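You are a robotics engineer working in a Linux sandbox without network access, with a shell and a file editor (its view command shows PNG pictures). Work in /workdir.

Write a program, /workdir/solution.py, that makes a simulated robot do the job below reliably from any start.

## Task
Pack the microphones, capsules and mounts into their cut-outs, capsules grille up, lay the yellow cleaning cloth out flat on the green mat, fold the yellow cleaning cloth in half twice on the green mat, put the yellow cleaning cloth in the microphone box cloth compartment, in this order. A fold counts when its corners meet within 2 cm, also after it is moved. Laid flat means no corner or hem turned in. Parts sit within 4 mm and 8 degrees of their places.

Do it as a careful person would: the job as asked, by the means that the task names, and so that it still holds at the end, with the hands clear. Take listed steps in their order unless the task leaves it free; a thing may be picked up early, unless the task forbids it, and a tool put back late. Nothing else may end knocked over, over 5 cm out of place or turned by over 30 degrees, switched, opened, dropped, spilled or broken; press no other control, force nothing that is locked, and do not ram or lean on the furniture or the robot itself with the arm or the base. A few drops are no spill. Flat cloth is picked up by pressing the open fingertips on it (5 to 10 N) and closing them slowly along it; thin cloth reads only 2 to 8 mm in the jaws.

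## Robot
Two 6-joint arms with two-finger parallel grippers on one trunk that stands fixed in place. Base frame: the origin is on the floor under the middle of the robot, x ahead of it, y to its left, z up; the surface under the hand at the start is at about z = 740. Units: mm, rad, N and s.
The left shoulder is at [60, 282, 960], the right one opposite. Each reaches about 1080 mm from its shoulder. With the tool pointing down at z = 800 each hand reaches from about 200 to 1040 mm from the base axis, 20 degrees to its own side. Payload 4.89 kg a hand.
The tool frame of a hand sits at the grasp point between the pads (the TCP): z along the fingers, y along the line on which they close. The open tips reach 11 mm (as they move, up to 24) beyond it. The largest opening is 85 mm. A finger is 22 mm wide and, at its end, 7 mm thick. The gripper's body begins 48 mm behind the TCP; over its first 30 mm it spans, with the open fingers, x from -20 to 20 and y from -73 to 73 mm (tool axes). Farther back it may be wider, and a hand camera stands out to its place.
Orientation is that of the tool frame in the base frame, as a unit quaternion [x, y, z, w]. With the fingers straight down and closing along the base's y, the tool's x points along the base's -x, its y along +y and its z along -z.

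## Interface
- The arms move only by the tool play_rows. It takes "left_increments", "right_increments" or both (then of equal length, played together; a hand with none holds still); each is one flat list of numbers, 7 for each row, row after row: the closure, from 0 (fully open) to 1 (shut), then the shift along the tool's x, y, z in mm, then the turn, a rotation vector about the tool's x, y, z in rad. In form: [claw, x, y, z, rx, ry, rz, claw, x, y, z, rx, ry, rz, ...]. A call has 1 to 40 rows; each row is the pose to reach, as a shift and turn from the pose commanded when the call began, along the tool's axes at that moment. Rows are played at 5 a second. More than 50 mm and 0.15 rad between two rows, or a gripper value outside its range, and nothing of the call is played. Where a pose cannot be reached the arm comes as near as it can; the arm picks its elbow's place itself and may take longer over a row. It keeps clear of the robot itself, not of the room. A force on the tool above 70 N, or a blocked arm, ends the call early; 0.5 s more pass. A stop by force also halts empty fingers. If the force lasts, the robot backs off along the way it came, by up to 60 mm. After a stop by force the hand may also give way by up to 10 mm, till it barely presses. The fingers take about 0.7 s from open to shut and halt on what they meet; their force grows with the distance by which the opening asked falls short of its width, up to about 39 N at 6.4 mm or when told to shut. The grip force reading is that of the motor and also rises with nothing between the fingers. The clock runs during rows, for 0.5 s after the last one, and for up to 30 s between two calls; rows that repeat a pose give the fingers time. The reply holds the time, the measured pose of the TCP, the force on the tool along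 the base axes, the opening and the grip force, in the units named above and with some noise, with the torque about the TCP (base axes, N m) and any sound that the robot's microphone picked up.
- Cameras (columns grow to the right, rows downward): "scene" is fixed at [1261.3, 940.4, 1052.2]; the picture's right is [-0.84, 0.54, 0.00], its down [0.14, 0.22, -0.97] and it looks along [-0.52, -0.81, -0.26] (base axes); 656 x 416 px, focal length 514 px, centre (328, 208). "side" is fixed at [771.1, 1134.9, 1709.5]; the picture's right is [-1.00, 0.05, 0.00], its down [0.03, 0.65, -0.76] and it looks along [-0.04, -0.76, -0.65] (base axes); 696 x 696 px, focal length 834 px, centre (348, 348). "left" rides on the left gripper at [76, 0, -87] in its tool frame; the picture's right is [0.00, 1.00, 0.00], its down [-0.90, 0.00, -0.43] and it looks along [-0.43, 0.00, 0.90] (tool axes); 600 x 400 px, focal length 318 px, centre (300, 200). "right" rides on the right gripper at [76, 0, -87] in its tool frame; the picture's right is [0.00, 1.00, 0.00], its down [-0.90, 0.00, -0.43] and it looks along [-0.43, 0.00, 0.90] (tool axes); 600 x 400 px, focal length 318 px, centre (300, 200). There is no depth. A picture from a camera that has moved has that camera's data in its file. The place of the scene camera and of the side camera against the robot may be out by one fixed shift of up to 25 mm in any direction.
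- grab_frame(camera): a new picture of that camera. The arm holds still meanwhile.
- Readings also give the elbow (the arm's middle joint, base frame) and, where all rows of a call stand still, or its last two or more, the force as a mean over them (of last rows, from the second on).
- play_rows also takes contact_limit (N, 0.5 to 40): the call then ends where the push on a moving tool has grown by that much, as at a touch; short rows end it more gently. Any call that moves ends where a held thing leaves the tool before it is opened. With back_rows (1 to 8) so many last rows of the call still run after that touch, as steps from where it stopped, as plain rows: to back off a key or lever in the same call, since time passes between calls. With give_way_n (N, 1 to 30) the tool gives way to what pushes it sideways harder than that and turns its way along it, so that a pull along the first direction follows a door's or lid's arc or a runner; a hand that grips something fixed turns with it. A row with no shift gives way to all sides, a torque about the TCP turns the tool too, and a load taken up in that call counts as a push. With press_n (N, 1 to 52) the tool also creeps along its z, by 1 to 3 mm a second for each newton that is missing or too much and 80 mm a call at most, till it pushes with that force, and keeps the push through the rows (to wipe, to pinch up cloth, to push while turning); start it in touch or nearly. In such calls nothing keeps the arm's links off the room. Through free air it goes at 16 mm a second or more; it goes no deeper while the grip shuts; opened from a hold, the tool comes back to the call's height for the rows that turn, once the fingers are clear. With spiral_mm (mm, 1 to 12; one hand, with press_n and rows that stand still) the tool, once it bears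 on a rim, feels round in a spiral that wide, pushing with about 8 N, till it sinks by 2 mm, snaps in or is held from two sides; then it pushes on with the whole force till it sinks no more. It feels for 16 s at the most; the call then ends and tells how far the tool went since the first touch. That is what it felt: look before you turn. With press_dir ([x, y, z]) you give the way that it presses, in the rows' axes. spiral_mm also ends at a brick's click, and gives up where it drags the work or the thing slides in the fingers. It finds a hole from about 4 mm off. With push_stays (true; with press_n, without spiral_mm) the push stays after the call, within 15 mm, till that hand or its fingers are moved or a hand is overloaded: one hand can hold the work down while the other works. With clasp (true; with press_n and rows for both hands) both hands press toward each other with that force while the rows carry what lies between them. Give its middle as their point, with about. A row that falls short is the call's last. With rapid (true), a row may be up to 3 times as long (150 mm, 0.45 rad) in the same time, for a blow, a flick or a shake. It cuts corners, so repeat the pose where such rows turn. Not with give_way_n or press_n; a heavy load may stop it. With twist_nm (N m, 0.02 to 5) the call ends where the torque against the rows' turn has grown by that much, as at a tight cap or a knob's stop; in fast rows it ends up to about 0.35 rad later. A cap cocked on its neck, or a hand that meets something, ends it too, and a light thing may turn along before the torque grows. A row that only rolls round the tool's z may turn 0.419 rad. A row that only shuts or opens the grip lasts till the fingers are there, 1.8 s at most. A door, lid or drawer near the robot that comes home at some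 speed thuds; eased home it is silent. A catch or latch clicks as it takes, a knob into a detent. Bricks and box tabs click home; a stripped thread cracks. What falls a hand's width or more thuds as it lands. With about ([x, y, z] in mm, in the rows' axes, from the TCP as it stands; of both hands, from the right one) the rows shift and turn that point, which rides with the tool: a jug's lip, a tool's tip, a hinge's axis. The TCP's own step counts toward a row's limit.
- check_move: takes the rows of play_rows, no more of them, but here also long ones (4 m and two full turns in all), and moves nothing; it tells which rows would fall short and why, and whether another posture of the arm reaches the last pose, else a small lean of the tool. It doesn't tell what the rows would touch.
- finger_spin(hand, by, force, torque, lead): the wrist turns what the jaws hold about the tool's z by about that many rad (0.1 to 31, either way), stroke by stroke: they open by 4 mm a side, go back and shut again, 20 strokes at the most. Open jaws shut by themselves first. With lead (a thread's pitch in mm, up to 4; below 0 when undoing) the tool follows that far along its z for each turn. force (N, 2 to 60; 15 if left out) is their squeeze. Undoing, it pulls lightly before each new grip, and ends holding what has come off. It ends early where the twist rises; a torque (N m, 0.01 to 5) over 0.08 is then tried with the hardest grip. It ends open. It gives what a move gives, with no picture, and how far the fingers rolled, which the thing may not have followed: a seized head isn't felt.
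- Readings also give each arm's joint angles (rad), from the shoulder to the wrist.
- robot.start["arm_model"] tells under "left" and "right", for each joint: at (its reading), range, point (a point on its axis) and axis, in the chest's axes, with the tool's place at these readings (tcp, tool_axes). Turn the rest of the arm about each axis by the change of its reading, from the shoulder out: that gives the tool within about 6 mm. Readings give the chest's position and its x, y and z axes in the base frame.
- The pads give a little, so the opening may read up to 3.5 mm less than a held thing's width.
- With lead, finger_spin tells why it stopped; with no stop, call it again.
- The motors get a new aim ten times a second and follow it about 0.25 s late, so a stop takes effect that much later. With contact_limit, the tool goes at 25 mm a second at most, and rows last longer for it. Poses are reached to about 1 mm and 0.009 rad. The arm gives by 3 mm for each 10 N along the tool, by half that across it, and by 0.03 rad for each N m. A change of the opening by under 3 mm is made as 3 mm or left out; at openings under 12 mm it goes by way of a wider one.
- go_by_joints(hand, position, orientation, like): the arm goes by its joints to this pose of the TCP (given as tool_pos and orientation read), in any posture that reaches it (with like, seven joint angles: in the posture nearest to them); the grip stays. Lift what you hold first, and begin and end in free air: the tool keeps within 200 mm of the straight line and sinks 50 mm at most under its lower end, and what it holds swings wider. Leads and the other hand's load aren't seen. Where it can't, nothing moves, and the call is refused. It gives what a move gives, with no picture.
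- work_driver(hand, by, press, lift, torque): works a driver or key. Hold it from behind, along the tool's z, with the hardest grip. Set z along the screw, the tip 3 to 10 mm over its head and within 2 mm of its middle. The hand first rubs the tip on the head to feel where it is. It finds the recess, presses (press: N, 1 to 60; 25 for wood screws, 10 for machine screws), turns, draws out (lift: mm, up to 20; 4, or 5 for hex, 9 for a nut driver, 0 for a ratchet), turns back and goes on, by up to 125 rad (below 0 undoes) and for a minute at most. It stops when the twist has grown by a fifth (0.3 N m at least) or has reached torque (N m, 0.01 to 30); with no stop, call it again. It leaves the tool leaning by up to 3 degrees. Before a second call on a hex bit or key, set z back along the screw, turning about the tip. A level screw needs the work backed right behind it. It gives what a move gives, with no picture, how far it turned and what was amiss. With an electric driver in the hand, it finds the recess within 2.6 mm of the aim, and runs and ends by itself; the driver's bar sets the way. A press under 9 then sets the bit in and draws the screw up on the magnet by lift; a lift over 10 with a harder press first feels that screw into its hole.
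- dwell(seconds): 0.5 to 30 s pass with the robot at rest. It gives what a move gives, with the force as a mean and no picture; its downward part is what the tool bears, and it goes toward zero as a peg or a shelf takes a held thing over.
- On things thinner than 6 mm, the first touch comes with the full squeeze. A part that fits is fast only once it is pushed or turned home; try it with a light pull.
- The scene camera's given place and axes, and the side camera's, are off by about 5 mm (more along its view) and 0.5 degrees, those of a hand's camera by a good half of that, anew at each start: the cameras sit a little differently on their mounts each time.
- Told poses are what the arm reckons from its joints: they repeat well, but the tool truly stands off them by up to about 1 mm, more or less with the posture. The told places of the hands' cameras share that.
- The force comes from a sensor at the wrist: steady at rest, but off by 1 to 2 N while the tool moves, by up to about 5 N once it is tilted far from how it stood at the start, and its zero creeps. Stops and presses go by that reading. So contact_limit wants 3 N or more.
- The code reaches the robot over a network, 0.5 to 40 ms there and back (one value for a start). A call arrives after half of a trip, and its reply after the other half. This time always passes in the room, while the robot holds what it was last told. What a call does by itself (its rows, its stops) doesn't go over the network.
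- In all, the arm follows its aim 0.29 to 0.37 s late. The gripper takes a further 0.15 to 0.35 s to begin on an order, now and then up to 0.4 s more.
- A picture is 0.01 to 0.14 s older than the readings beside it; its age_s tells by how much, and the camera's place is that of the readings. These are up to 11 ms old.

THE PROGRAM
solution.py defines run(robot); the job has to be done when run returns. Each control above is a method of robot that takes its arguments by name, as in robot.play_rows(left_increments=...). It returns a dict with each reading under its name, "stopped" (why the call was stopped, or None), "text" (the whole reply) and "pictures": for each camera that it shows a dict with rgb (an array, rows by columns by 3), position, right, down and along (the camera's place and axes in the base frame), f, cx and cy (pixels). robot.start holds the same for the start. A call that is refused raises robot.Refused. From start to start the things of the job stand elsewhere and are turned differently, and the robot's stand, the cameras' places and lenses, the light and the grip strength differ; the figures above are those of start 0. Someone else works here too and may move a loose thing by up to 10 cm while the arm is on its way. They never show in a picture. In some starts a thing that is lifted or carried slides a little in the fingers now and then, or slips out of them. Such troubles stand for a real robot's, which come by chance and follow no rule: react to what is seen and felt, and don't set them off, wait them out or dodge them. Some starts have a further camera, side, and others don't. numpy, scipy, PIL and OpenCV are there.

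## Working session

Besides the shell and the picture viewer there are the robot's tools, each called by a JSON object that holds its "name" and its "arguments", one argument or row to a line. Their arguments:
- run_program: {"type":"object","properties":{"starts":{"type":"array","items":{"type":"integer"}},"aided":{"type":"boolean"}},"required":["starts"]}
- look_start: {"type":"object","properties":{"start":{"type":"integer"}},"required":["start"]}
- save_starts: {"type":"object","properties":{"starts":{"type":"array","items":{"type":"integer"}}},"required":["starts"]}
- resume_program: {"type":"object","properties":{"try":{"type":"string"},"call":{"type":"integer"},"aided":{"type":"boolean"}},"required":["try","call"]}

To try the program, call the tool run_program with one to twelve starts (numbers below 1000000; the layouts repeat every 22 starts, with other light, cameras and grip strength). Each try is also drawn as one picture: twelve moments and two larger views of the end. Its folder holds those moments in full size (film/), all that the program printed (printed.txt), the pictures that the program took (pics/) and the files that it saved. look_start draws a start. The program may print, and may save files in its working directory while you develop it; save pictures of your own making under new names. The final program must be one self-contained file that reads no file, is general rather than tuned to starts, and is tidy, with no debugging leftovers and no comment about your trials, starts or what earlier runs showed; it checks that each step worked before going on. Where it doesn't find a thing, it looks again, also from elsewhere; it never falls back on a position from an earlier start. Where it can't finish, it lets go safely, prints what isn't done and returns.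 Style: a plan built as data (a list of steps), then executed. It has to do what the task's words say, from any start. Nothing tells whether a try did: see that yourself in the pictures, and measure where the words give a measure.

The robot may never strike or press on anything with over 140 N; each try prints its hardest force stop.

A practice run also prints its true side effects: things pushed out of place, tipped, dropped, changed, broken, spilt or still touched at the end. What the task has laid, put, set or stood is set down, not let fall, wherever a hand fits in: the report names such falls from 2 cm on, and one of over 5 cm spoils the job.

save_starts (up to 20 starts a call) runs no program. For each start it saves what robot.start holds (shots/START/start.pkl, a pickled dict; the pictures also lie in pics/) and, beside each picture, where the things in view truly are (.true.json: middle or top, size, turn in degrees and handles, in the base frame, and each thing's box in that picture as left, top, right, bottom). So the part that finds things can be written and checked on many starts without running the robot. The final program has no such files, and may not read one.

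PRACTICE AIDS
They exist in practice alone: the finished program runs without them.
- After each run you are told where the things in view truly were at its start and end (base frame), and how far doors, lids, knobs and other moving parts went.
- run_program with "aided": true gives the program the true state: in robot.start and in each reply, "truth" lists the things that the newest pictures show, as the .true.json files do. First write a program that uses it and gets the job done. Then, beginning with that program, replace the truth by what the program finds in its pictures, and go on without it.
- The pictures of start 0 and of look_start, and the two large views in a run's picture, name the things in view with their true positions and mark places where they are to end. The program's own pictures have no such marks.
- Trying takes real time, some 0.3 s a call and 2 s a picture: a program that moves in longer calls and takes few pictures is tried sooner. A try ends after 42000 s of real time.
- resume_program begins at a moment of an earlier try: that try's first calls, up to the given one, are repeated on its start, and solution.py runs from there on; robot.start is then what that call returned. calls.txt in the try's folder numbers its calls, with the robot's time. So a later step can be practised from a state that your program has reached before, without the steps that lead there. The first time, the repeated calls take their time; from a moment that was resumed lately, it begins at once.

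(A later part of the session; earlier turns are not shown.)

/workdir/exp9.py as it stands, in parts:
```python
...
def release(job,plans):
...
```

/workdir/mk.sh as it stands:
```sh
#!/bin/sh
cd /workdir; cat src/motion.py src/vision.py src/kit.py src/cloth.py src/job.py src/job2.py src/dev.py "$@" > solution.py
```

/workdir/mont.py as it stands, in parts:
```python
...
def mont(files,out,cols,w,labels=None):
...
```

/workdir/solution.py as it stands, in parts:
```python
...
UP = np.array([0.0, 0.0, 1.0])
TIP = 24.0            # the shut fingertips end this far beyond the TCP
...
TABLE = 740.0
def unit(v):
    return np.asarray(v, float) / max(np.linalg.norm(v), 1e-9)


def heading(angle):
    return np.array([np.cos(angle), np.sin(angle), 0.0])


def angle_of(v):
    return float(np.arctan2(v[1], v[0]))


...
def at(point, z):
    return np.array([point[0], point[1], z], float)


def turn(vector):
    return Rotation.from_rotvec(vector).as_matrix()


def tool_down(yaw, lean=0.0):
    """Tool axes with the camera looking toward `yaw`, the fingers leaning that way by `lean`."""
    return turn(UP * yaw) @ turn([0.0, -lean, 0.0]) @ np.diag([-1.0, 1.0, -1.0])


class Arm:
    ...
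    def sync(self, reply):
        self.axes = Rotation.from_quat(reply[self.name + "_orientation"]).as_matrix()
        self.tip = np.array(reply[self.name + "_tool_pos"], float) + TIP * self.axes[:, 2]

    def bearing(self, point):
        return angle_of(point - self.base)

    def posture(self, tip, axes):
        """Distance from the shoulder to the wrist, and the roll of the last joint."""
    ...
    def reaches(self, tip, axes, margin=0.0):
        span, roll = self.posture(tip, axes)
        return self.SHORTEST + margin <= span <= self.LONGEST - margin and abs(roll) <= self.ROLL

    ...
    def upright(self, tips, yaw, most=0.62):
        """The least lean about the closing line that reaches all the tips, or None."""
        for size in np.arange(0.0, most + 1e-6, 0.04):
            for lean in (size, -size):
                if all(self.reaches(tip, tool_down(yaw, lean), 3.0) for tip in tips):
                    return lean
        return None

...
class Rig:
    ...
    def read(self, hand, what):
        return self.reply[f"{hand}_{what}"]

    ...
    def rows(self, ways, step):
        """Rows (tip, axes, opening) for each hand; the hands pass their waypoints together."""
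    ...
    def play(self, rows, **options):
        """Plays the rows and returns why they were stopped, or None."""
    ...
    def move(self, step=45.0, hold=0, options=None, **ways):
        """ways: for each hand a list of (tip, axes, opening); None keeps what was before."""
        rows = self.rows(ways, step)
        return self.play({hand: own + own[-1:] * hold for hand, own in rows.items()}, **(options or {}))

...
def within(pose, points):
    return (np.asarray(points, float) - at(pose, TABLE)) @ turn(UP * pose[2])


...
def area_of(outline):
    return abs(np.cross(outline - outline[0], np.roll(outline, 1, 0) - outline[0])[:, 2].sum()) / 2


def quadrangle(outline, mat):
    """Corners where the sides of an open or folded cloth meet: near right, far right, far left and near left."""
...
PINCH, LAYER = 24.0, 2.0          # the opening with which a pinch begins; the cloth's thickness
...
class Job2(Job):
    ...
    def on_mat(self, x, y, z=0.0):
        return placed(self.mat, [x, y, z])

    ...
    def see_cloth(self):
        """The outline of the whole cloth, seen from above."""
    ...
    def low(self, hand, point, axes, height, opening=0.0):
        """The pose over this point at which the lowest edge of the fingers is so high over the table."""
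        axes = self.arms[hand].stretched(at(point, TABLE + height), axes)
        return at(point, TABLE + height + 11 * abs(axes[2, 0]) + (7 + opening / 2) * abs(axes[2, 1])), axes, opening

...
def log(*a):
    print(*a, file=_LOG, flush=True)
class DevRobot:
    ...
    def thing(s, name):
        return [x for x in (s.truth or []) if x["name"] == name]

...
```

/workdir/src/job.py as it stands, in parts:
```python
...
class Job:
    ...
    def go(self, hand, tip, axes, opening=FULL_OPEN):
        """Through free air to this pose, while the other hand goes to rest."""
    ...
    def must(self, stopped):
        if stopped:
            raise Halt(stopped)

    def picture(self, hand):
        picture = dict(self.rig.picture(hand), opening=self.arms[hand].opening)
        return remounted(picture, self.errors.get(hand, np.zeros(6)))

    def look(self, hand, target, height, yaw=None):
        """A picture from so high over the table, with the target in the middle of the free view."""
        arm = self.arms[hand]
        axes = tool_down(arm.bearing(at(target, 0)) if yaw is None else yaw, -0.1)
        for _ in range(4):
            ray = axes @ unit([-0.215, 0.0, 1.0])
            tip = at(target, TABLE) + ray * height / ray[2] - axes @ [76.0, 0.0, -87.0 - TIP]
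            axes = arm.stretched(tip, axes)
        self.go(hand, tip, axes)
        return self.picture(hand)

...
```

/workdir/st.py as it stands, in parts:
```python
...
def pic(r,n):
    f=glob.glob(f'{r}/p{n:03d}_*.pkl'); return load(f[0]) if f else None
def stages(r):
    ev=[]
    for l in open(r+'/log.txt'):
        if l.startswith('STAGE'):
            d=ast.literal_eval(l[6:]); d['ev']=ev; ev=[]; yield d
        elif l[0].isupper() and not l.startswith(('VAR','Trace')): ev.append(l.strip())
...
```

View /workdir/v/a.jpg

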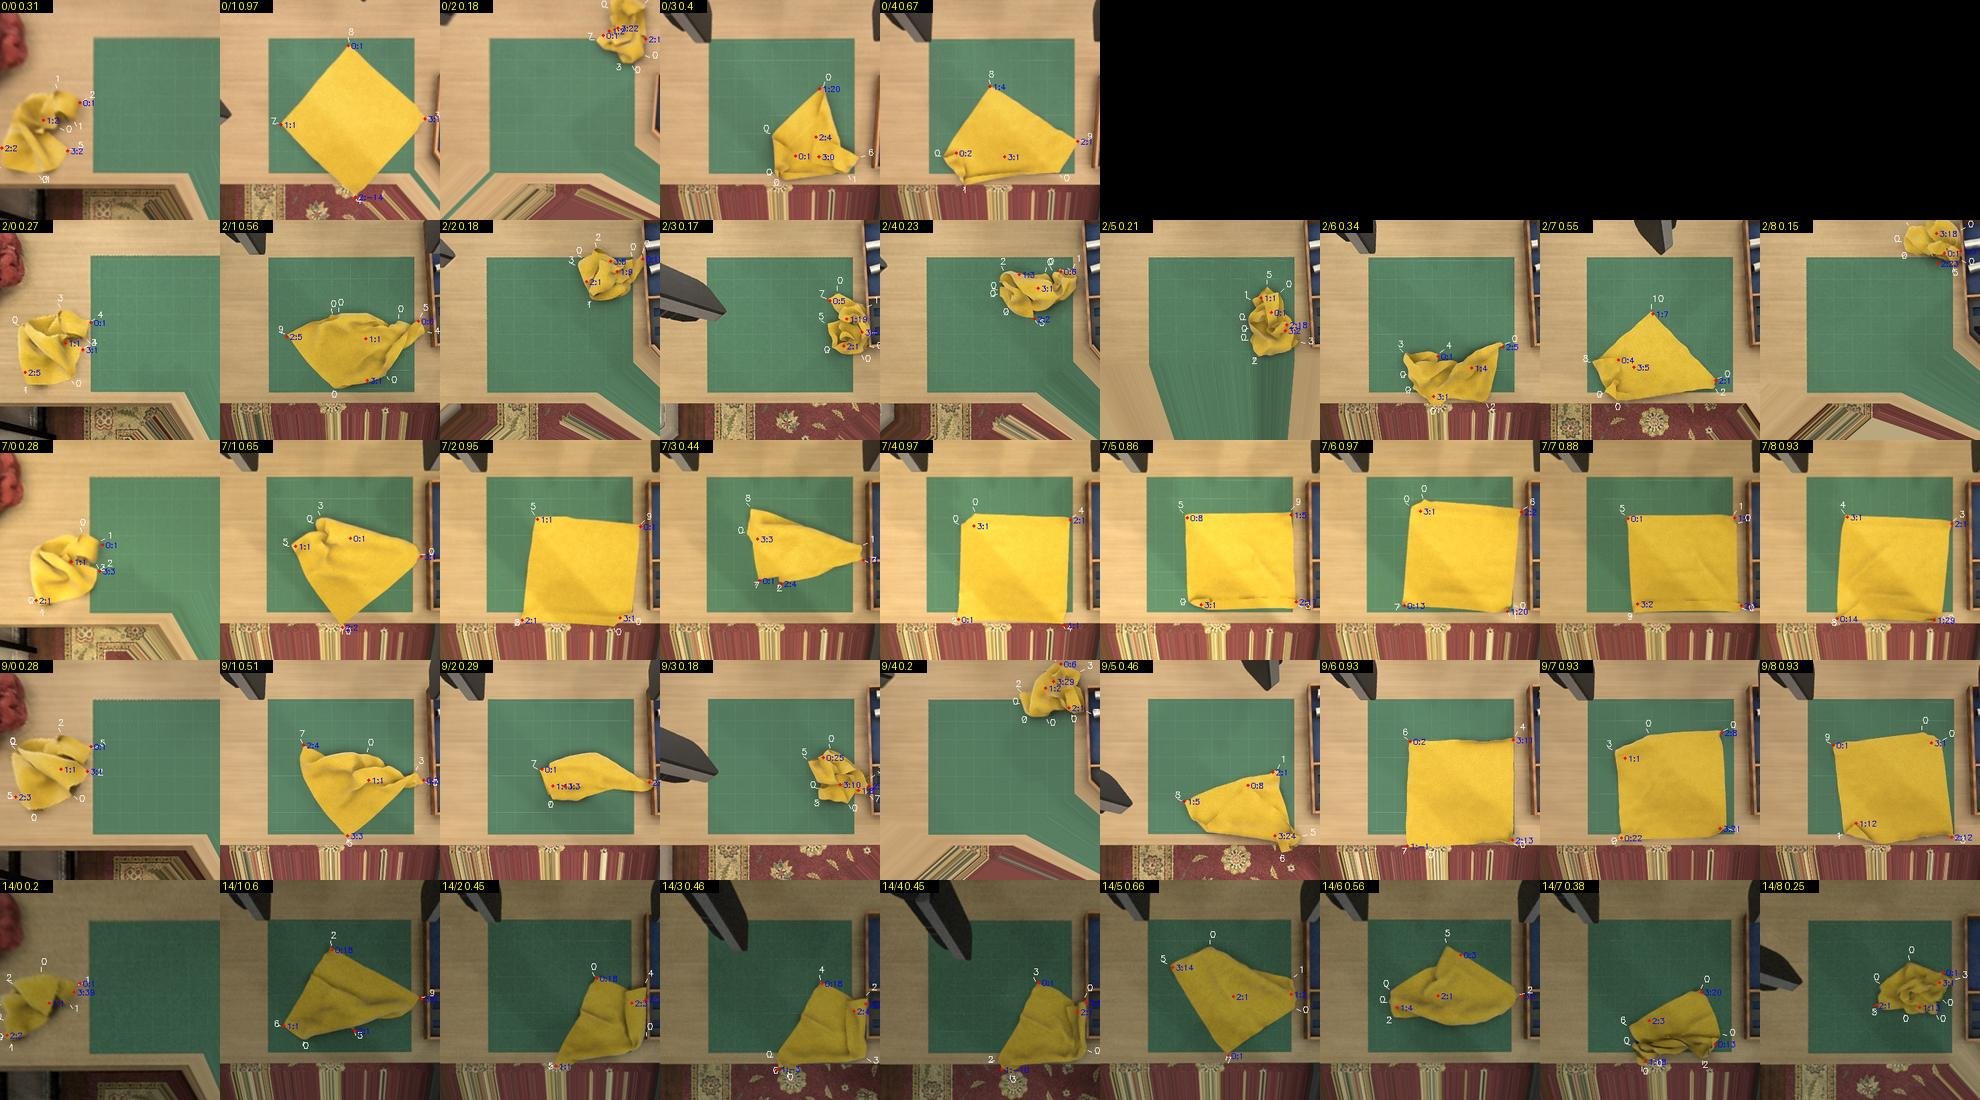

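```bash
cd /workdir && grep -A4 "PINCH 1 1 {'left': (1.6, 0, 0)}\|PINCH 1 1 {'right': (1.6, -30\|'right': (1.6, -15, 25)" runs/013_start2/log.txt | grep -v PINCH | cut -c1-230 | awk 'NR%5==1||NR%5==2'; tail -22 runs/013_start0/log.txt | grep "#\|line" | cut -c1-200; tail -22 runs/013_start10/log.txt | grep "#\|line" | cut -c1-200; grep -h "^calib" runs/013_start0/log.txt runs/013_start7/log.txt; grep -h "^STAGE" -B1 runs/013_start0/log.txt | cut -c1-40 | head -5;  grep -h "^STAGE" -B1 runs/013_start7/log.txt | grep pic.p | cut -c1-30
python3 - <<'E'
from st import *
ims=[];labs=[]
for s,ks in ((7,(2,4,5,8)),(9,(6,7))):
    r=f'runs/013_start{s}'; S=list(stages(r))
    for k in ks:
        n=S[k]['pic']
        while True:
            p=pic(r,n)
            if p and glob.glob(f'{r}/p{n:03d}_right*'): break
            n-=1
        for m in (n-1,n):
            p=pic(r,m); ims.append(p['rgb'][100:380,120:480]); labs.append(f'{s}/{k} {"LR"[m-n+1]}')
mont(ims,'v/b.jpg',4,400,labs)
E
```

```text
  #54 t=122.6 n=20 l [1001.6, 311.0, 1049.3] F[0.1, 0.2, -0.4] o0.0 g0.0 r [830.3, 119.7, 1049.8] F[-0.5, -0.4, -0.6] o2.0 g6.5 stopped in row 17 (left hand): the held thing left the tool; the commanded pose is now the measured on
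  #55 t=134.2 n=7 r [830.2, 119.6, 776.7] F[0.4, -0.4, 0.4] o2.0 g6.5
  #79 t=200.3 n=32 l [834.1, 226.0, 1014.8] F[0.2, 0.3, -0.2] o3.2 g20.4 r [825.5, 128.5, 971.0] F[-0.5, -0.2, -0.1] o1.6 g20.7 stopped in row 17 (left hand): the force on the tool passed its limit at 70 N (the readings are from a
  #80 t=201.7 n=6 l [833.6, 225.8, 1009.9] F[0.9, -0.3, 0.0] o3.2 g20.8 stopped in row 1 (left hand): the force on the tool changed by as much as was asked (hand on the other arm); the commanded pose now lies on the row's 
  #143 t=396.9 n=23 l [1016.7, 246.7, 1095.7] F[0.4, -0.4, -0.7] o0.0 g0.0 r [864.9, 84.9, 1094.2] F[0.0, -0.5, 0.0] o1.6 g20.5 stopped in row 23 (left hand): the held thing left the tool; the commanded pose is now the measured on
  #144 t=410.3 n=8 r [864.9, 84.5, 775.7] F[-0.6, -1.1, 1.4] o1.6 g20.8
  #111 t=273.2 n=2 l [1032.8, 190.4, 843.2] F[-0.4, 0.8, 1.3] o36.0 g0.2 r [858.9, 14.2, 1164.0] F[1.0, -0.3, -0.2] o36.0 g0.0
  #112 t=277.3 n=17 l [742.0, 363.9, 1185.6] F[-1.0, 0.2, 0.1] o85.2 g0.1 r [399.7, -377.7, 1063.6] F[-0.4, 0.5, 0.1] o85.2 g0.0
  #113 pic p028 left [[1077, 206, 752], [1043, 182, 766], [995, 219, 752], [1128, 145, 745]] 0.23 797.0
  #114 t=282.6 n=27 l [195.0, 381.1, 1306.8] F[-0.9, -0.5, 0.3] o85.2 g0.1
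  File "solution.py", line 1407, in run
  File "solution.py", line 1388, in main
    outline=job.see_cloth(); stage(job,'look',outline)
  File "solution.py", line 1036, in see_cloth
  File "solution.py", line 713, in look
  File "solution.py", line 694, in go
  File "solution.py", line 699, in must
  #50 t=89.5 n=1 l [1062.5, 509.5, 775.1] F[0.3, 0.2, -0.9] o36.0 g0.1
  #51 t=90.3 n=1 l [1062.5, 509.5, 775.1] F[0.3, 0.2, -0.9] o36.0 g0.1
  #52 t=91.4 n=2 l [1062.2, 510.0, 844.3] F[0.1, 0.2, -0.7] o36.0 g0.1
  #53 t=96.9 n=21 l [401.0, 524.2, 1244.5] F[0.3, 0.1, -2.2] o85.3 g0.1
  File "solution.py", line 1407, in run
  File "solution.py", line 1388, in main
    outline=job.see_cloth(); stage(job,'look',outline)
  File "solution.py", line 1036, in see_cloth
  File "solution.py", line 713, in look
  File "solution.py", line 694, in go
  File "solution.py", line 699, in must
calib left [550.4  82. ] 310.58 0.97 [-2.4  0.4  1. ] [-0.0, 0.45, 0.11]
calib left [682.1 123.7] 166.25 0.95 [-3.1 -3.3  0.6] [0.17, 0.09, -0.0]
  #38 pic p016 left [[1016, 436, 741], [
STAGE {'name': 'look', 'pic': 16, 't': 5
--
  #48 pic p019 left [[949, 147, 741], [9
STAGE {'name': 'look', 'pic': 19, 't': 8
  #38 pic p016 left [[968, 396
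  #46 pic p018 left [[842, 245
  #61 pic p021 left [[729, 86,
  #73 pic p023 left [[819, 387
  #84 pic p026 left [[785, 502
  #95 pic p029 left [[965, 290
  #107 pic p030 left [[802, 46
  #118 pic p033 left [[962, 28
  #129 pic p036 left [[790, 50
```

View /workdir/v/b.jpg

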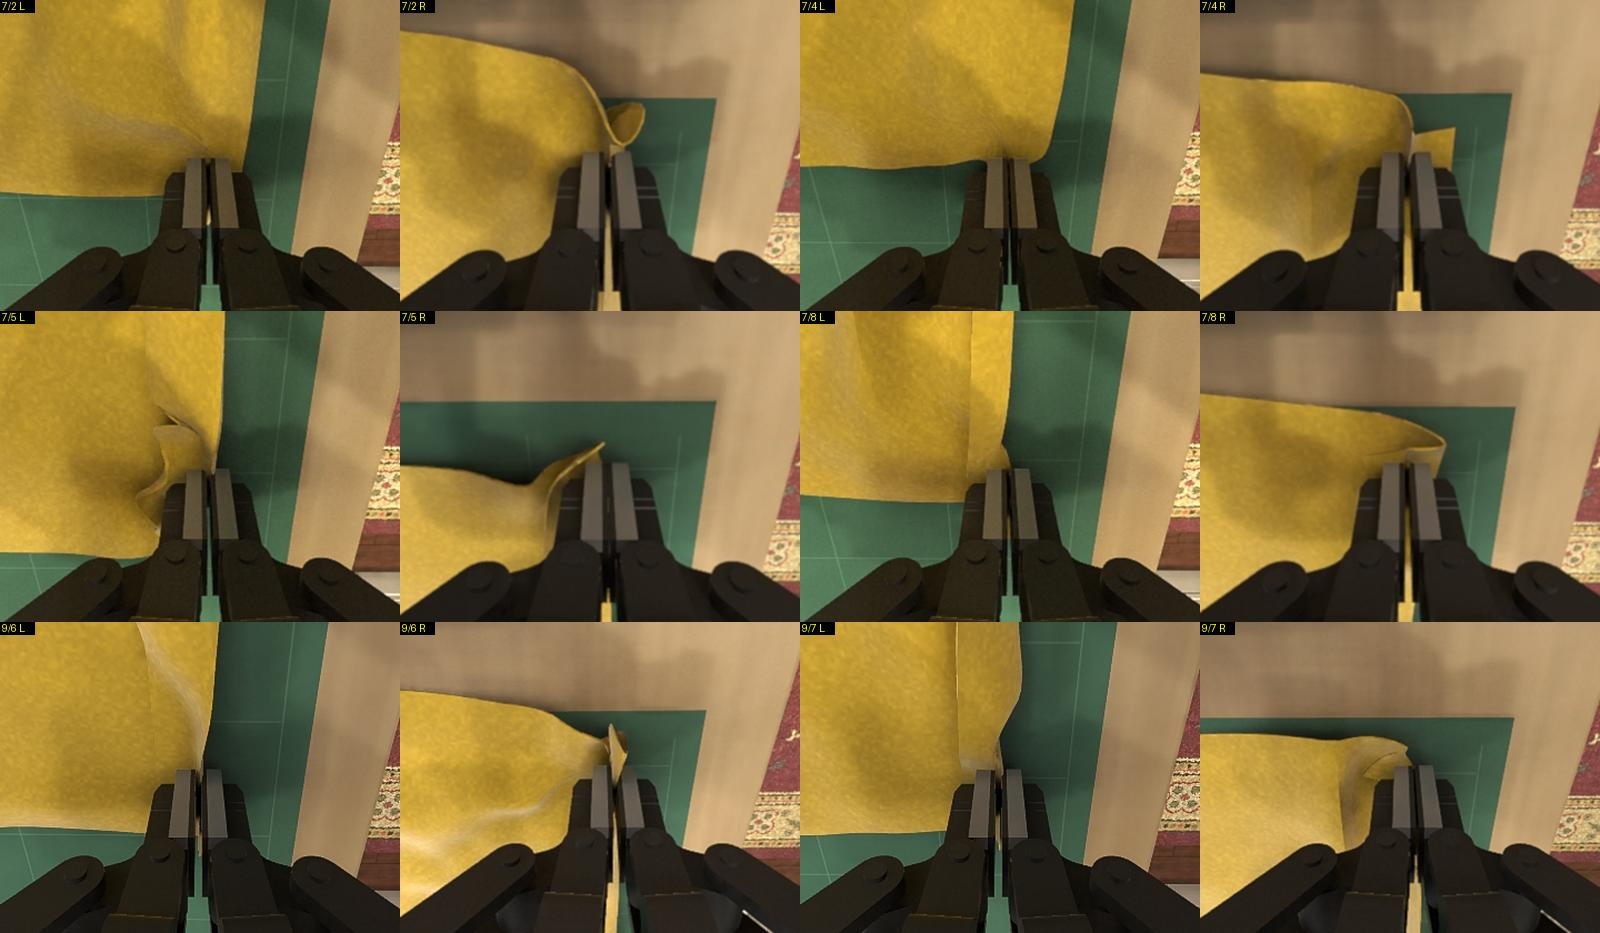

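```bash
cd /workdir
python3 - <<'E'
p='/workdir/src/job.py'; s=open(p).read()
old=s[s.index("        axes = tool_down(arm.bearing(at(target, 0)) if yaw"):s.index("        self.go(hand, tip, axes)\n        return self.picture(hand)")]
new='''        bearing = arm.bearing(at(target, 0))
        views = []
        for lean, lower in itertools.product(np.arange(-0.3, 0.61, 0.03), (0, 40, 80, 120, 200)):
            axes = turn(np.cross(heading(bearing), UP) * lean) @ tool_down(bearing if yaw is None else yaw, -0.1)
            ray = axes @ unit([-0.215, 0.0, 1.0])
            tip = at(target, TABLE) + ray * max(height - lower, 200) / ray[2] - axes @ [76.0, 0.0, -87.0 - TIP]
            views.append((abs(lean) + lower / 250 + 9 * (not arm.reaches(tip, axes, 8.0)), tip, axes))
        _, tip, axes = min(views, key=lambda view: view[0])
'''
s=s.replace(old,new); open(p,'w').write(s)
E
cat > exph.py <<'E'

V=dict(steps=2,least={1:0.25,2:2.6,4:5.5})
def setup(robot,err):
    job=Job2(robot); m=robot.thing('green mat'); b=robot.thing('microphone box')
    job.errors['left']=np.r_[err[:3],np.radians(err[3:])]
    return job
def truth(job):
    T=job.rig.robot.thing('yellow cleaning cloth')
    return (within(job.mat,np.array(T[0]['own_corners'],float)),T[0]['lies_open'],T[0]['top_z']-740) if T else (np.zeros((4,3)),0,0)
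def stage(job,name,outline=None):
    c,o,z=truth(job)
    d=dict(name=name,pic=job.rig.robot.n,t=job.rig.robot.t,true=c.round().tolist(),open=o,top=z)
    if outline is not None:
        q=quadrangle(outline,job.mat); d.update(area=round(area_of(outline)/292**2,3),quad=[within(job.mat,k.point)[:2].round().tolist() for k in q],gaps=[round(k.gap,1) for k in q])
    log('STAGE',d)
def sunk(o): return np.sqrt(57**2-(o/2-6)**2)-56.7
def yaw_for(job,hand,spot,line):
    a=job.arms[hand]; c=[]
    for yaw in (line+np.pi/2,line-np.pi/2):
        lean=a.upright([spot,spot+UP*60],yaw)
        if lean is not None: c.append((abs(lean)*3+0.1*abs(a.posture(spot,tool_down(yaw,lean))[1]),yaw,lean))
    return min(c)[1:]
def stand(job,spots,opening,layers=1):
    """spots: hand->(spot,yaw,lean)"""
    poses={h:(at(s,TABLE+layers*LAYER+1+11*abs(np.sin(l))+sunk(opening))+heading(y)*np.clip(40*l,-5,5),tool_down(y,l)) for h,(s,y,l) in spots.items()}
    job.must(job.rig.move(**{h:[(at(job.arms[h].tip,max(job.arms[h].tip[2],TABLE+60)),),(t+UP*70,ax,opening),(t+UP*28,),(t+UP*9,),(t,)] for h,(t,ax) in poses.items()}))
    return poses
def pinch2(job,spots,width,layers=1,force=8,steps=2):
    rig=job.rig; poses=stand(job,spots,width,layers)
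    rig.play({h:[(t,ax,o) for o in [width]*4+list(np.linspace(width,0,steps+1)[1:])] for h,(t,ax) in poses.items()},press_n=force)
    z={h:round(job.arms[h].tip[2]-TABLE,1) for h in poses}
    rig.move(step=8,hold=1,**{h:[(job.arms[h].tip+UP*12,)] for h in poses})
    for h in poses: job.arms[h].sync(rig.reply)
    log('PINCH',width,z,{h:rig.read(h,'opening') for h in poses})
def unpinch(job,outs,wide,force=4):
    rig=job.rig; rows={}
    for h,out in outs.items():
        a=job.arms[h]; rows[h]=[(a.tip,a.axes,0.)]*3+[(a.tip+out*o/2+UP*sunk(o),a.axes,o) for o in [6,12,12]+list(np.arange(18,wide+1,6))+[wide]*2]
    s=rig.play(rows,press_n=force); log('UNPINCH',s)
    rig.move(step=20,**{h:[(job.arms[h].tip+UP*10,),(job.arms[h].tip+UP*70,)] for h in outs})
def view(job,name):
    o=job.see_cloth(); stage(job,name,o); return o
def run(robot):
    try: main(DevRobot(robot))
    except Exception as e:
        import traceback; log(traceback.format_exc()); print('EXC',repr(e)[:100])
E
cat > exp11.py <<'E'
def nearest(job,o,x,y): return min(quadrangle(o,job.mat),key=lambda k:np.linalg.norm(k.point-job.on_mat(x,y)))
def pickput(job,spot,line,width,wide,name):
    rig=job.rig; a=job.arms['left']; out=heading(line)
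    pinch2(job,{'left':(spot,*yaw_for(job,'left',spot,line))},width); rig.picture('left')
    e=spot-out*width/2
    rig.move(step=25,left=[(e-out*40+UP*80,),(e+out*14+UP*28,),(e-out*8+UP*6,),(e-out*4+UP*3.5,),(e+UP*3.5,)],hold=1); rig.picture('left')
    unpinch(job,{'left':out},wide); rig.move(left=[(a.tip,None,85.)],hold=1); rig.picture('left'); stage(job,name)
def prims(job):
    rig=job.rig; X=heading(job.mat[2]); a=job.arms['left']
    o=view(job,'start'); k=nearest(job,o,166,-19); spot=k.point-k.out*25
    (t,ax),=stand(job,{'left':(spot,*yaw_for(job,'left',spot,job.mat[2]+np.pi/2))},0.).values()
    rig.play({'left':[(t,ax,0.)]*3+[(t+X*d,ax,0.) for d in (5,15,30,45,55,60,60)]},press_n=4); rig.move(left=[(a.tip+UP*60,)])
    o=view(job,'dragged')
    k=nearest(job,o,0,170); pickput(job,k.point-k.out*38,angle_of(k.out),32,66,'diag')
    k=nearest(job,o,-170,-40); pickput(job,k.point-k.out*45,angle_of(-k.hems[0]),32,60,'across')
    o=view(job,'both')
    k=nearest(job,o,0,170); spot=k.point-k.out*30; line=angle_of(k.out)
    pinch2(job,{'left':(spot,*yaw_for(job,'left',spot,line))},28)
    rig.move(step=15,left=[(spot-k.out*20+UP*25,),(spot-k.out*55+UP*7,)],hold=1); rig.move(left=[(None,None,16.)]); rig.move(left=[(a.tip+UP*70,None,85.)],hold=2); rig.picture('left')
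    o=view(job,'ear')
def drape(job,ends,way,length,layers,lift):
    rig=job.rig; h0=2*layers*LAYER+0.7
    W={h:[(at(job.arms[h].tip,TABLE+length+lift),),(e-way*(length+55)+UP*(length+lift),),(e-way*(length+45)+UP*(length-8),),(e-way*(length+5)+UP*(length-14),),(e-way*30+UP*(h0+24),),job.low(h,e,job.arms[h].axes,h0)] for h,e in ends.items()}
    rig.move(step=25,**{h:w[:1] for h,w in W.items()},hold=1); rig.picture('scene'); rig.picture('side') if 'side' in rig.robot.start['pictures'] else 0
    log('LAID',rig.move(step=25,hold=1,**{h:w[1:] for h,w in W.items()})); rig.picture('left')
    rig.move(**{h:[job.low(h,e+way*d,job.arms[h].axes,h0,16.) for d in (0,0,0,0,6,12,20,28,36)]+[job.low(h,e+way*36,job.arms[h].axes,z,16.) for z in (15,40,80)] for h,e in ends.items()})
def folds(job):
    rig=job.rig; X=heading(job.mat[2]); Y=np.cross(UP,X)
    o=view(job,'start'); q=[k.point for k in quadrangle(o,job.mat)]
    r,l=(q[0]+q[1])/2,(q[2]+q[3])/2; e=unit(l-r); r,l=r+e*17,l-e*17; line=angle_of(e)+np.pi/2
    pinch2(job,{h:(p,*yaw_for(job,h,p,line)) for h,p in(('left',l),('right',r))},40)
    d=(-130-within(job.mat,(l+r)/2)[0])*X
    drape(job,{'left':l+d,'right':r+d},np.cross(UP,e),125,1,18)
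    job.cloth=(l+r)/2+d+50*X; o=view(job,'fold1'); q=[k.point for k in quadrangle(o,job.mat)]
    c=np.mean(q,0); e=unit(q[2]+q[3]-q[0]-q[1])
    pinch2(job,{'left':(c,*yaw_for(job,'left',c,angle_of(e)))},50,2)
    drape(job,{'left':c-e*90},-e,120,2,30)
    job.cloth=c-e*40; o=view(job,'fold2'); job.look('left',job.cloth,280,job.mat[2])
def main(robot):
    s7=robot.start['time']>150
    job=setup(robot,[-3.1,-3.3,0.6,0.17,0.09,0] if s7 else [-2.4,0.4,1,0,0.45,0.11])
    job.mat=np.r_[845,279,np.radians(-45)]; job.box=np.r_[586,29,np.radians(-134)] if s7 else np.r_[507,20,np.radians(-49)]
    job.cloth=job.on_mat(-40,-40)
    (folds if s7 else prims)(job)
E
./mk.sh exph.py exp11.py; grep -B3 "p026" runs/013_start7/log.txt | cut -c1-60; python3 -c "import ast;ast.parse(open('solution.py').read())"
```

```text
  #81 pic p025 right [[799, 444, 740], [594, 265, 741], [753
  #82 t=208.2 n=14 l [791.6, 492.9, 839.4] F[-0.3, 0.4, -0.3
  #83 t=212.7 n=19 l [773.9, 284.4, 1182.6] F[-0.3, 0.2, -0.
  #84 pic p026 left [[785, 502, 741], [570, 309, 741], [761,
```

{"name": "resume_program", "arguments": {
  "try": "013_start0",
  "call": 48,
  "aided": true
}}

```text
start 0: the program ran to its end; ended at 151 s after 42 calls; force stops 0; side effects: none; picture: runs/014_start0/film.png
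truly, at the start (base frame, mm): microphone box middle [550.0, 83.0, 754.0], turned -49.0 degrees; pencil microphone middle [579.0, 141.0, 758.0], turned 45.0 degrees; microphone capsule middle [644.0, 61.0, 762.0], turned 131.0 degrees; swivel mount middle [520.0, 130.0, 764.0], turned 37.0 degrees; pencil microphone middle [625.0, 171.0, 758.0], turned 38.0 degrees; microphone capsule middle [688.0, 99.0, 762.0], turned 131.0 degrees; swivel mount middle [575.0, 65.0, 764.0], turned 44.0 degrees; yellow cleaning cloth middle [1033.0, 566.0, 756.0], its own corners [[1016.0, 436.0, 741.0], [1052.0, 541.0, 742.0], [1080.0, 676.0, 742.0], [947.0, 553.0, 742.0]], 31% lying open; green mat top [845.0, 279.0, 740.0], turned -135.0 degrees; microphone box cloth compartment top [598.0, 124.0, 748.0], turned -49.0 degrees; blue jack lead middle [543.0, -260.0, 743.0]; red jack lead middle [592.0, -210.0, 743.0]; blue jack plug middle [637.0, -329.0, 747.0], turned -135.0 degrees; blue jack plug middle [612.0, -354.0, 747.0], turned -135.0 degrees; red jack plug middle [661.0, -305.0, 747.0], turned -135.0 degrees; red jack plug middle [687.0, -279.0, 747.0], turned -135.0 degrees
truly, at the end (base frame, mm): microphone box middle [507.0, 20.0, 754.0], turned -49.0 degrees; pencil microphone middle [539.0, 84.0, 759.0], turned -135.0 degrees; microphone capsule middle [601.0, 1.0, 762.0], turned 132.0 degrees; swivel mount middle [476.0, 64.0, 764.0], turned 36.0 degrees; pencil microphone middle [585.0, 114.0, 759.0], turned -142.0 degrees; microphone capsule middle [643.0, 41.0, 762.0], turned 132.0 degrees; swivel mount middle [530.0, 4.0, 764.0], turned 44.0 degrees; yellow cleaning cloth middle [809.0, 315.0, 743.0], its own corners [[954.0, 162.0, 741.0], [892.0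, 396.0, 759.0], [692.0, 467.0, 729.0], [670.0, 191.0, 741.0]], 84% lying open; green mat top [845.0, 279.0, 740.0], turned -135.0 degrees; microphone box cloth compartment top [554.0, 62.0, 748.0], turned -49.0 degrees; blue jack lead middle [543.0, -260.0, 743.0]; blue jack plug middle [612.0, -354.0, 747.0], turned -135.0 degrees; blue jack plug middle [637.0, -329.0, 747.0], turned -135.0 degrees; red jack lead middle [592.0, -210.0, 743.0]; red jack plug middle [661.0, -305.0, 747.0], turned -135.0 degrees; red jack plug middle [687.0, -279.0, 747.0], turned -135.0 degrees
```

{"name": "resume_program", "arguments": {
  "try": "013_start7",
  "call": 84,
  "aided": true
}}

```text
start 7: the program ran to its end; ended at 271 s after 24 calls; force stops 0; side effects: none; picture: runs/015_start7/film.png
truly, at the start (base frame, mm): microphone box middle [682.0, 124.0, 754.0], turned 166.0 degrees; pencil microphone middle [692.0, 59.0, 758.0], turned -100.0 degrees; microphone capsule middle [593.0, 86.0, 762.0], turned -14.0 degrees; swivel mount middle [734.0, 103.0, 764.0], turned -108.0 degrees; pencil microphone middle [672.0, 8.0, 758.0], turned -107.0 degrees; microphone capsule middle [579.0, 30.0, 762.0], turned -14.0 degrees; swivel mount middle [651.0, 123.0, 764.0], turned -101.0 degrees; yellow cleaning cloth middle [990.0, 506.0, 758.0], its own corners [[968.0, 396.0, 741.0], [997.0, 490.0, 741.0], [990.0, 632.0, 741.0], [924.0, 453.0, 743.0]], 28% lying open; green mat top [845.0, 279.0, 740.0], turned -135.0 degrees; microphone box cloth compartment top [667.0, 62.0, 748.0], turned 166.0 degrees; blue jack plug middle [637.0, -329.0, 747.0], turned -135.0 degrees; red jack plug middle [661.0, -305.0, 747.0], turned -135.0 degrees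; blue jack plug middle [612.0, -354.0, 747.0], turned -135.0 degrees; red jack plug middle [687.0, -279.0, 747.0], turned -135.0 degrees; blue jack lead middle [543.0, -260.0, 743.0]; red jack lead middle [592.0, -211.0, 743.0]
truly, at the end (base frame, mm): microphone box middle [586.0, 29.0, 754.0], turned -134.0 degrees; pencil microphone middle [628.0, 4.0, 759.0], turned -43.0 degrees; microphone capsule middle [578.0, -74.0, 762.0], turned 52.0 degrees; swivel mount middle [633.0, 60.0, 764.0], turned -49.0 degrees; pencil microphone middle [664.0, -44.0, 759.0], turned -48.0 degrees; microphone capsule middle [616.0, -114.0, 762.0], turned 51.0 degrees; swivel mount middle [574.0, 2.0, 764.0], turned -34.0 degrees; yellow cleaning cloth middle [724.0, 259.0, 746.0], its own corners [[823.0, 267.0, 746.0], [817.0, 269.0, 741.0], [820.0, 235.0, 748.0], [767.0, 279.0, 743.0]], 27% lying open; green mat top [845.0, 279.0, 740.0], turned -135.0 degrees; microphone box cloth compartment top [632.0, -15.0, 748.0], turned -134.0 degrees; blue jack lead middle [543.0, -260.0, 743.0]; blue jack plug middle [612.0, -354.0, 747.0], turned -135.0 degrees; blue jack plug middle [637.0, -329.0, 747.0], turned -135.0 degrees; red jack lead middle [592.0, -211.0, 743.0]; red jack plug middle [661.0, -305.0, 747.0], turned -135.0 degrees; red jack plug middle [687.0, -279.0, 747.0], turned -135.0 degrees
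```

```bash
cd /workdir; ls -dlt --time-style=full-iso runs/* | head -3
```

```text
drwxr-xr-x 4 agent agent 4096 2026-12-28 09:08:19.686180001 +0000 runs/015_start7
drwxr-xr-x 4 agent agent 4096 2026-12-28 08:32:30.026089332 +0000 runs/014_start0
drwxr-xr-x 4 agent agent 4096 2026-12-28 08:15:02.302045141 +0000 runs/013_start2
```

```bash
cd /workdir; ls; ls runs | tail -20; wc -l src/*.py exph.py exp11.py; for r in 014_start0 015_start7; do echo == $r; grep -E "^(STAGE|PINCH|UNPINCH|LAID)" runs/$r/log.txt | cut -c1-260; done
```

```text
cyc.py
dv.py
exp1.py
exp10.py
exp11.py
exp2.py
exp3.py
exp4.py
exp5.py
exp6.py
exp7.py
exp8.py
exp9.py
exph.py
exphead.py
fake.py
fake2.py
lastpics.py
lay.py
mk.sh
mont.py
pics
reach.py
runs
shots
show.py
solution.py
src
st.py
start0
t1.py
t10.py
t11.py
t2.py
t3.py
t4.py
t5.py
t6.py
t7.py
t8.py
t9.py
tools_summary.py
v
012_start15
012_start17
012_start2
012_start20
012_start7
012_start9
013_start0
013_start10
013_start12
013_start14
013_start15
013_start17
013_start2
013_start20
013_start3
013_start5
013_start7
013_start9
014_start0
015_start7
  109 src/base.py
  120 src/cloth.py
   32 src/dev.py
  274 src/job.py
  341 src/job2.py
  138 src/kit.py
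  213 src/motion.py
  188 src/vision.py
   46 exph.py
   44 exp11.py
 1505 total
== 014_start0
STAGE {'name': 'start', 'pic': 2, 't': 85.8, 'true': [[167.0, -20.0, 1.0], [-50.0, 165.0, 1.0], [-247.0, -40.0, -14.0], [-34.0, -229.0, 1.0]], 'open': 0.97, 'top': 7.0, 'area': 1.005, 'quad': [[-250.0, -38.0], [-32.0, -239.0], [168.0, -19.0], [-53.0, 173.0]], 
STAGE {'name': 'dragged', 'pic': 3, 't': 95.8, 'true': [[191.0, -21.0, 1.0], [-31.0, 167.0, 1.0], [-230.0, -40.0, 2.0], [-13.0, -226.0, 1.0]], 'open': 0.97, 'top': 7.0, 'area': 1.009, 'quad': [[-229.0, -40.0], [-10.0, -237.0], [193.0, -18.0], [-33.0, 172.0]], 
PINCH 32 {'left': 1.7} {'left': 2.0}
UNPINCH None
STAGE {'name': 'diag', 'pic': 6, 't': 113.3, 'true': [[189.0, 8.0, 1.0], [-30.0, 194.0, 1.0], [-231.0, -9.0, 2.0], [-13.0, -196.0, 1.0]], 'open': 0.97, 'top': 14.0}
PINCH 32 {'left': 1.5} {'left': 1.2}
UNPINCH None
STAGE {'name': 'across', 'pic': 9, 't': 129.7, 'true': [[160.0, -6.0, 1.0], [-57.0, 171.0, 1.0], [-241.0, 25.0, -12.0], [-62.0, -186.0, 1.0]], 'open': 0.86, 'top': 25.0}
STAGE {'name': 'both', 'pic': 11, 't': 135.2, 'true': [[160.0, -6.0, 1.0], [-57.0, 171.0, 1.0], [-241.0, 25.0, -12.0], [-62.0, -186.0, 1.0]], 'open': 0.86, 'top': 25.0, 'area': 0.897, 'quad': [[-62.0, -197.0], [168.0, 5.0], [-40.0, 183.0], [-237.0, -2.0]], 'ga
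PINCH 28 {'left': 1.5} {'left': 1.5}
STAGE {'name': 'ear', 'pic': 13, 't': 150.5, 'true': [[160.0, -6.0, 1.0], [-49.0, 116.0, 19.0], [-241.0, 25.0, -11.0], [-62.0, -186.0, 1.0]], 'open': 0.84, 'top': 24.0, 'area': 0.864, 'quad': [[-61.0, -198.0], [164.0, 1.0], [-23.0, 180.0], [-240.0, 3.0]], 'gap
== 015_start7
STAGE {'name': 'start', 'pic': 1, 't': 214.2, 'true': [[-200.0, 115.0, 1.0], [-216.0, -173.0, 1.0], [71.0, -190.0, 1.0], [56.0, 74.0, 1.0]], 'open': 0.97, 'top': 7.0, 'area': 1.005, 'quad': [[-214.0, -182.0], [76.0, -192.0], [86.0, 106.0], [-206.0, 114.0]], 'g
PINCH 40 {'left': 1.1, 'right': 1.7} {'left': 2.0, 'right': 2.0}
LAID None
STAGE {'name': 'fold1', 'pic': 4, 't': 242.4, 'true': [[-1.0, 105.0, 8.0], [-4.0, -182.0, 1.0], [-4.0, -190.0, 1.0], [-21.0, 77.0, 1.0]], 'open': 0.5, 'top': 13.0, 'area': 0.524, 'quad': [[-146.0, -187.0], [2.0, -192.0], [10.0, 109.0], [-140.0, 112.0]], 'gaps'
PINCH 50 {'left': 1.4} {'left': 2.0}
LAID None
STAGE {'name': 'fold2', 'pic': 7, 't': 267.7, 'true': [[-7.0, -24.0, 6.0], [-13.0, -27.0, 1.0], [13.0, -49.0, 8.0], [-55.0, -55.0, 3.0]], 'open': 0.27, 'top': 25.0, 'area': 0.278, 'quad': [[-143.0, -178.0], [4.0, -174.0], [20.0, -21.0], [-144.0, -20.0]], 'gaps
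```

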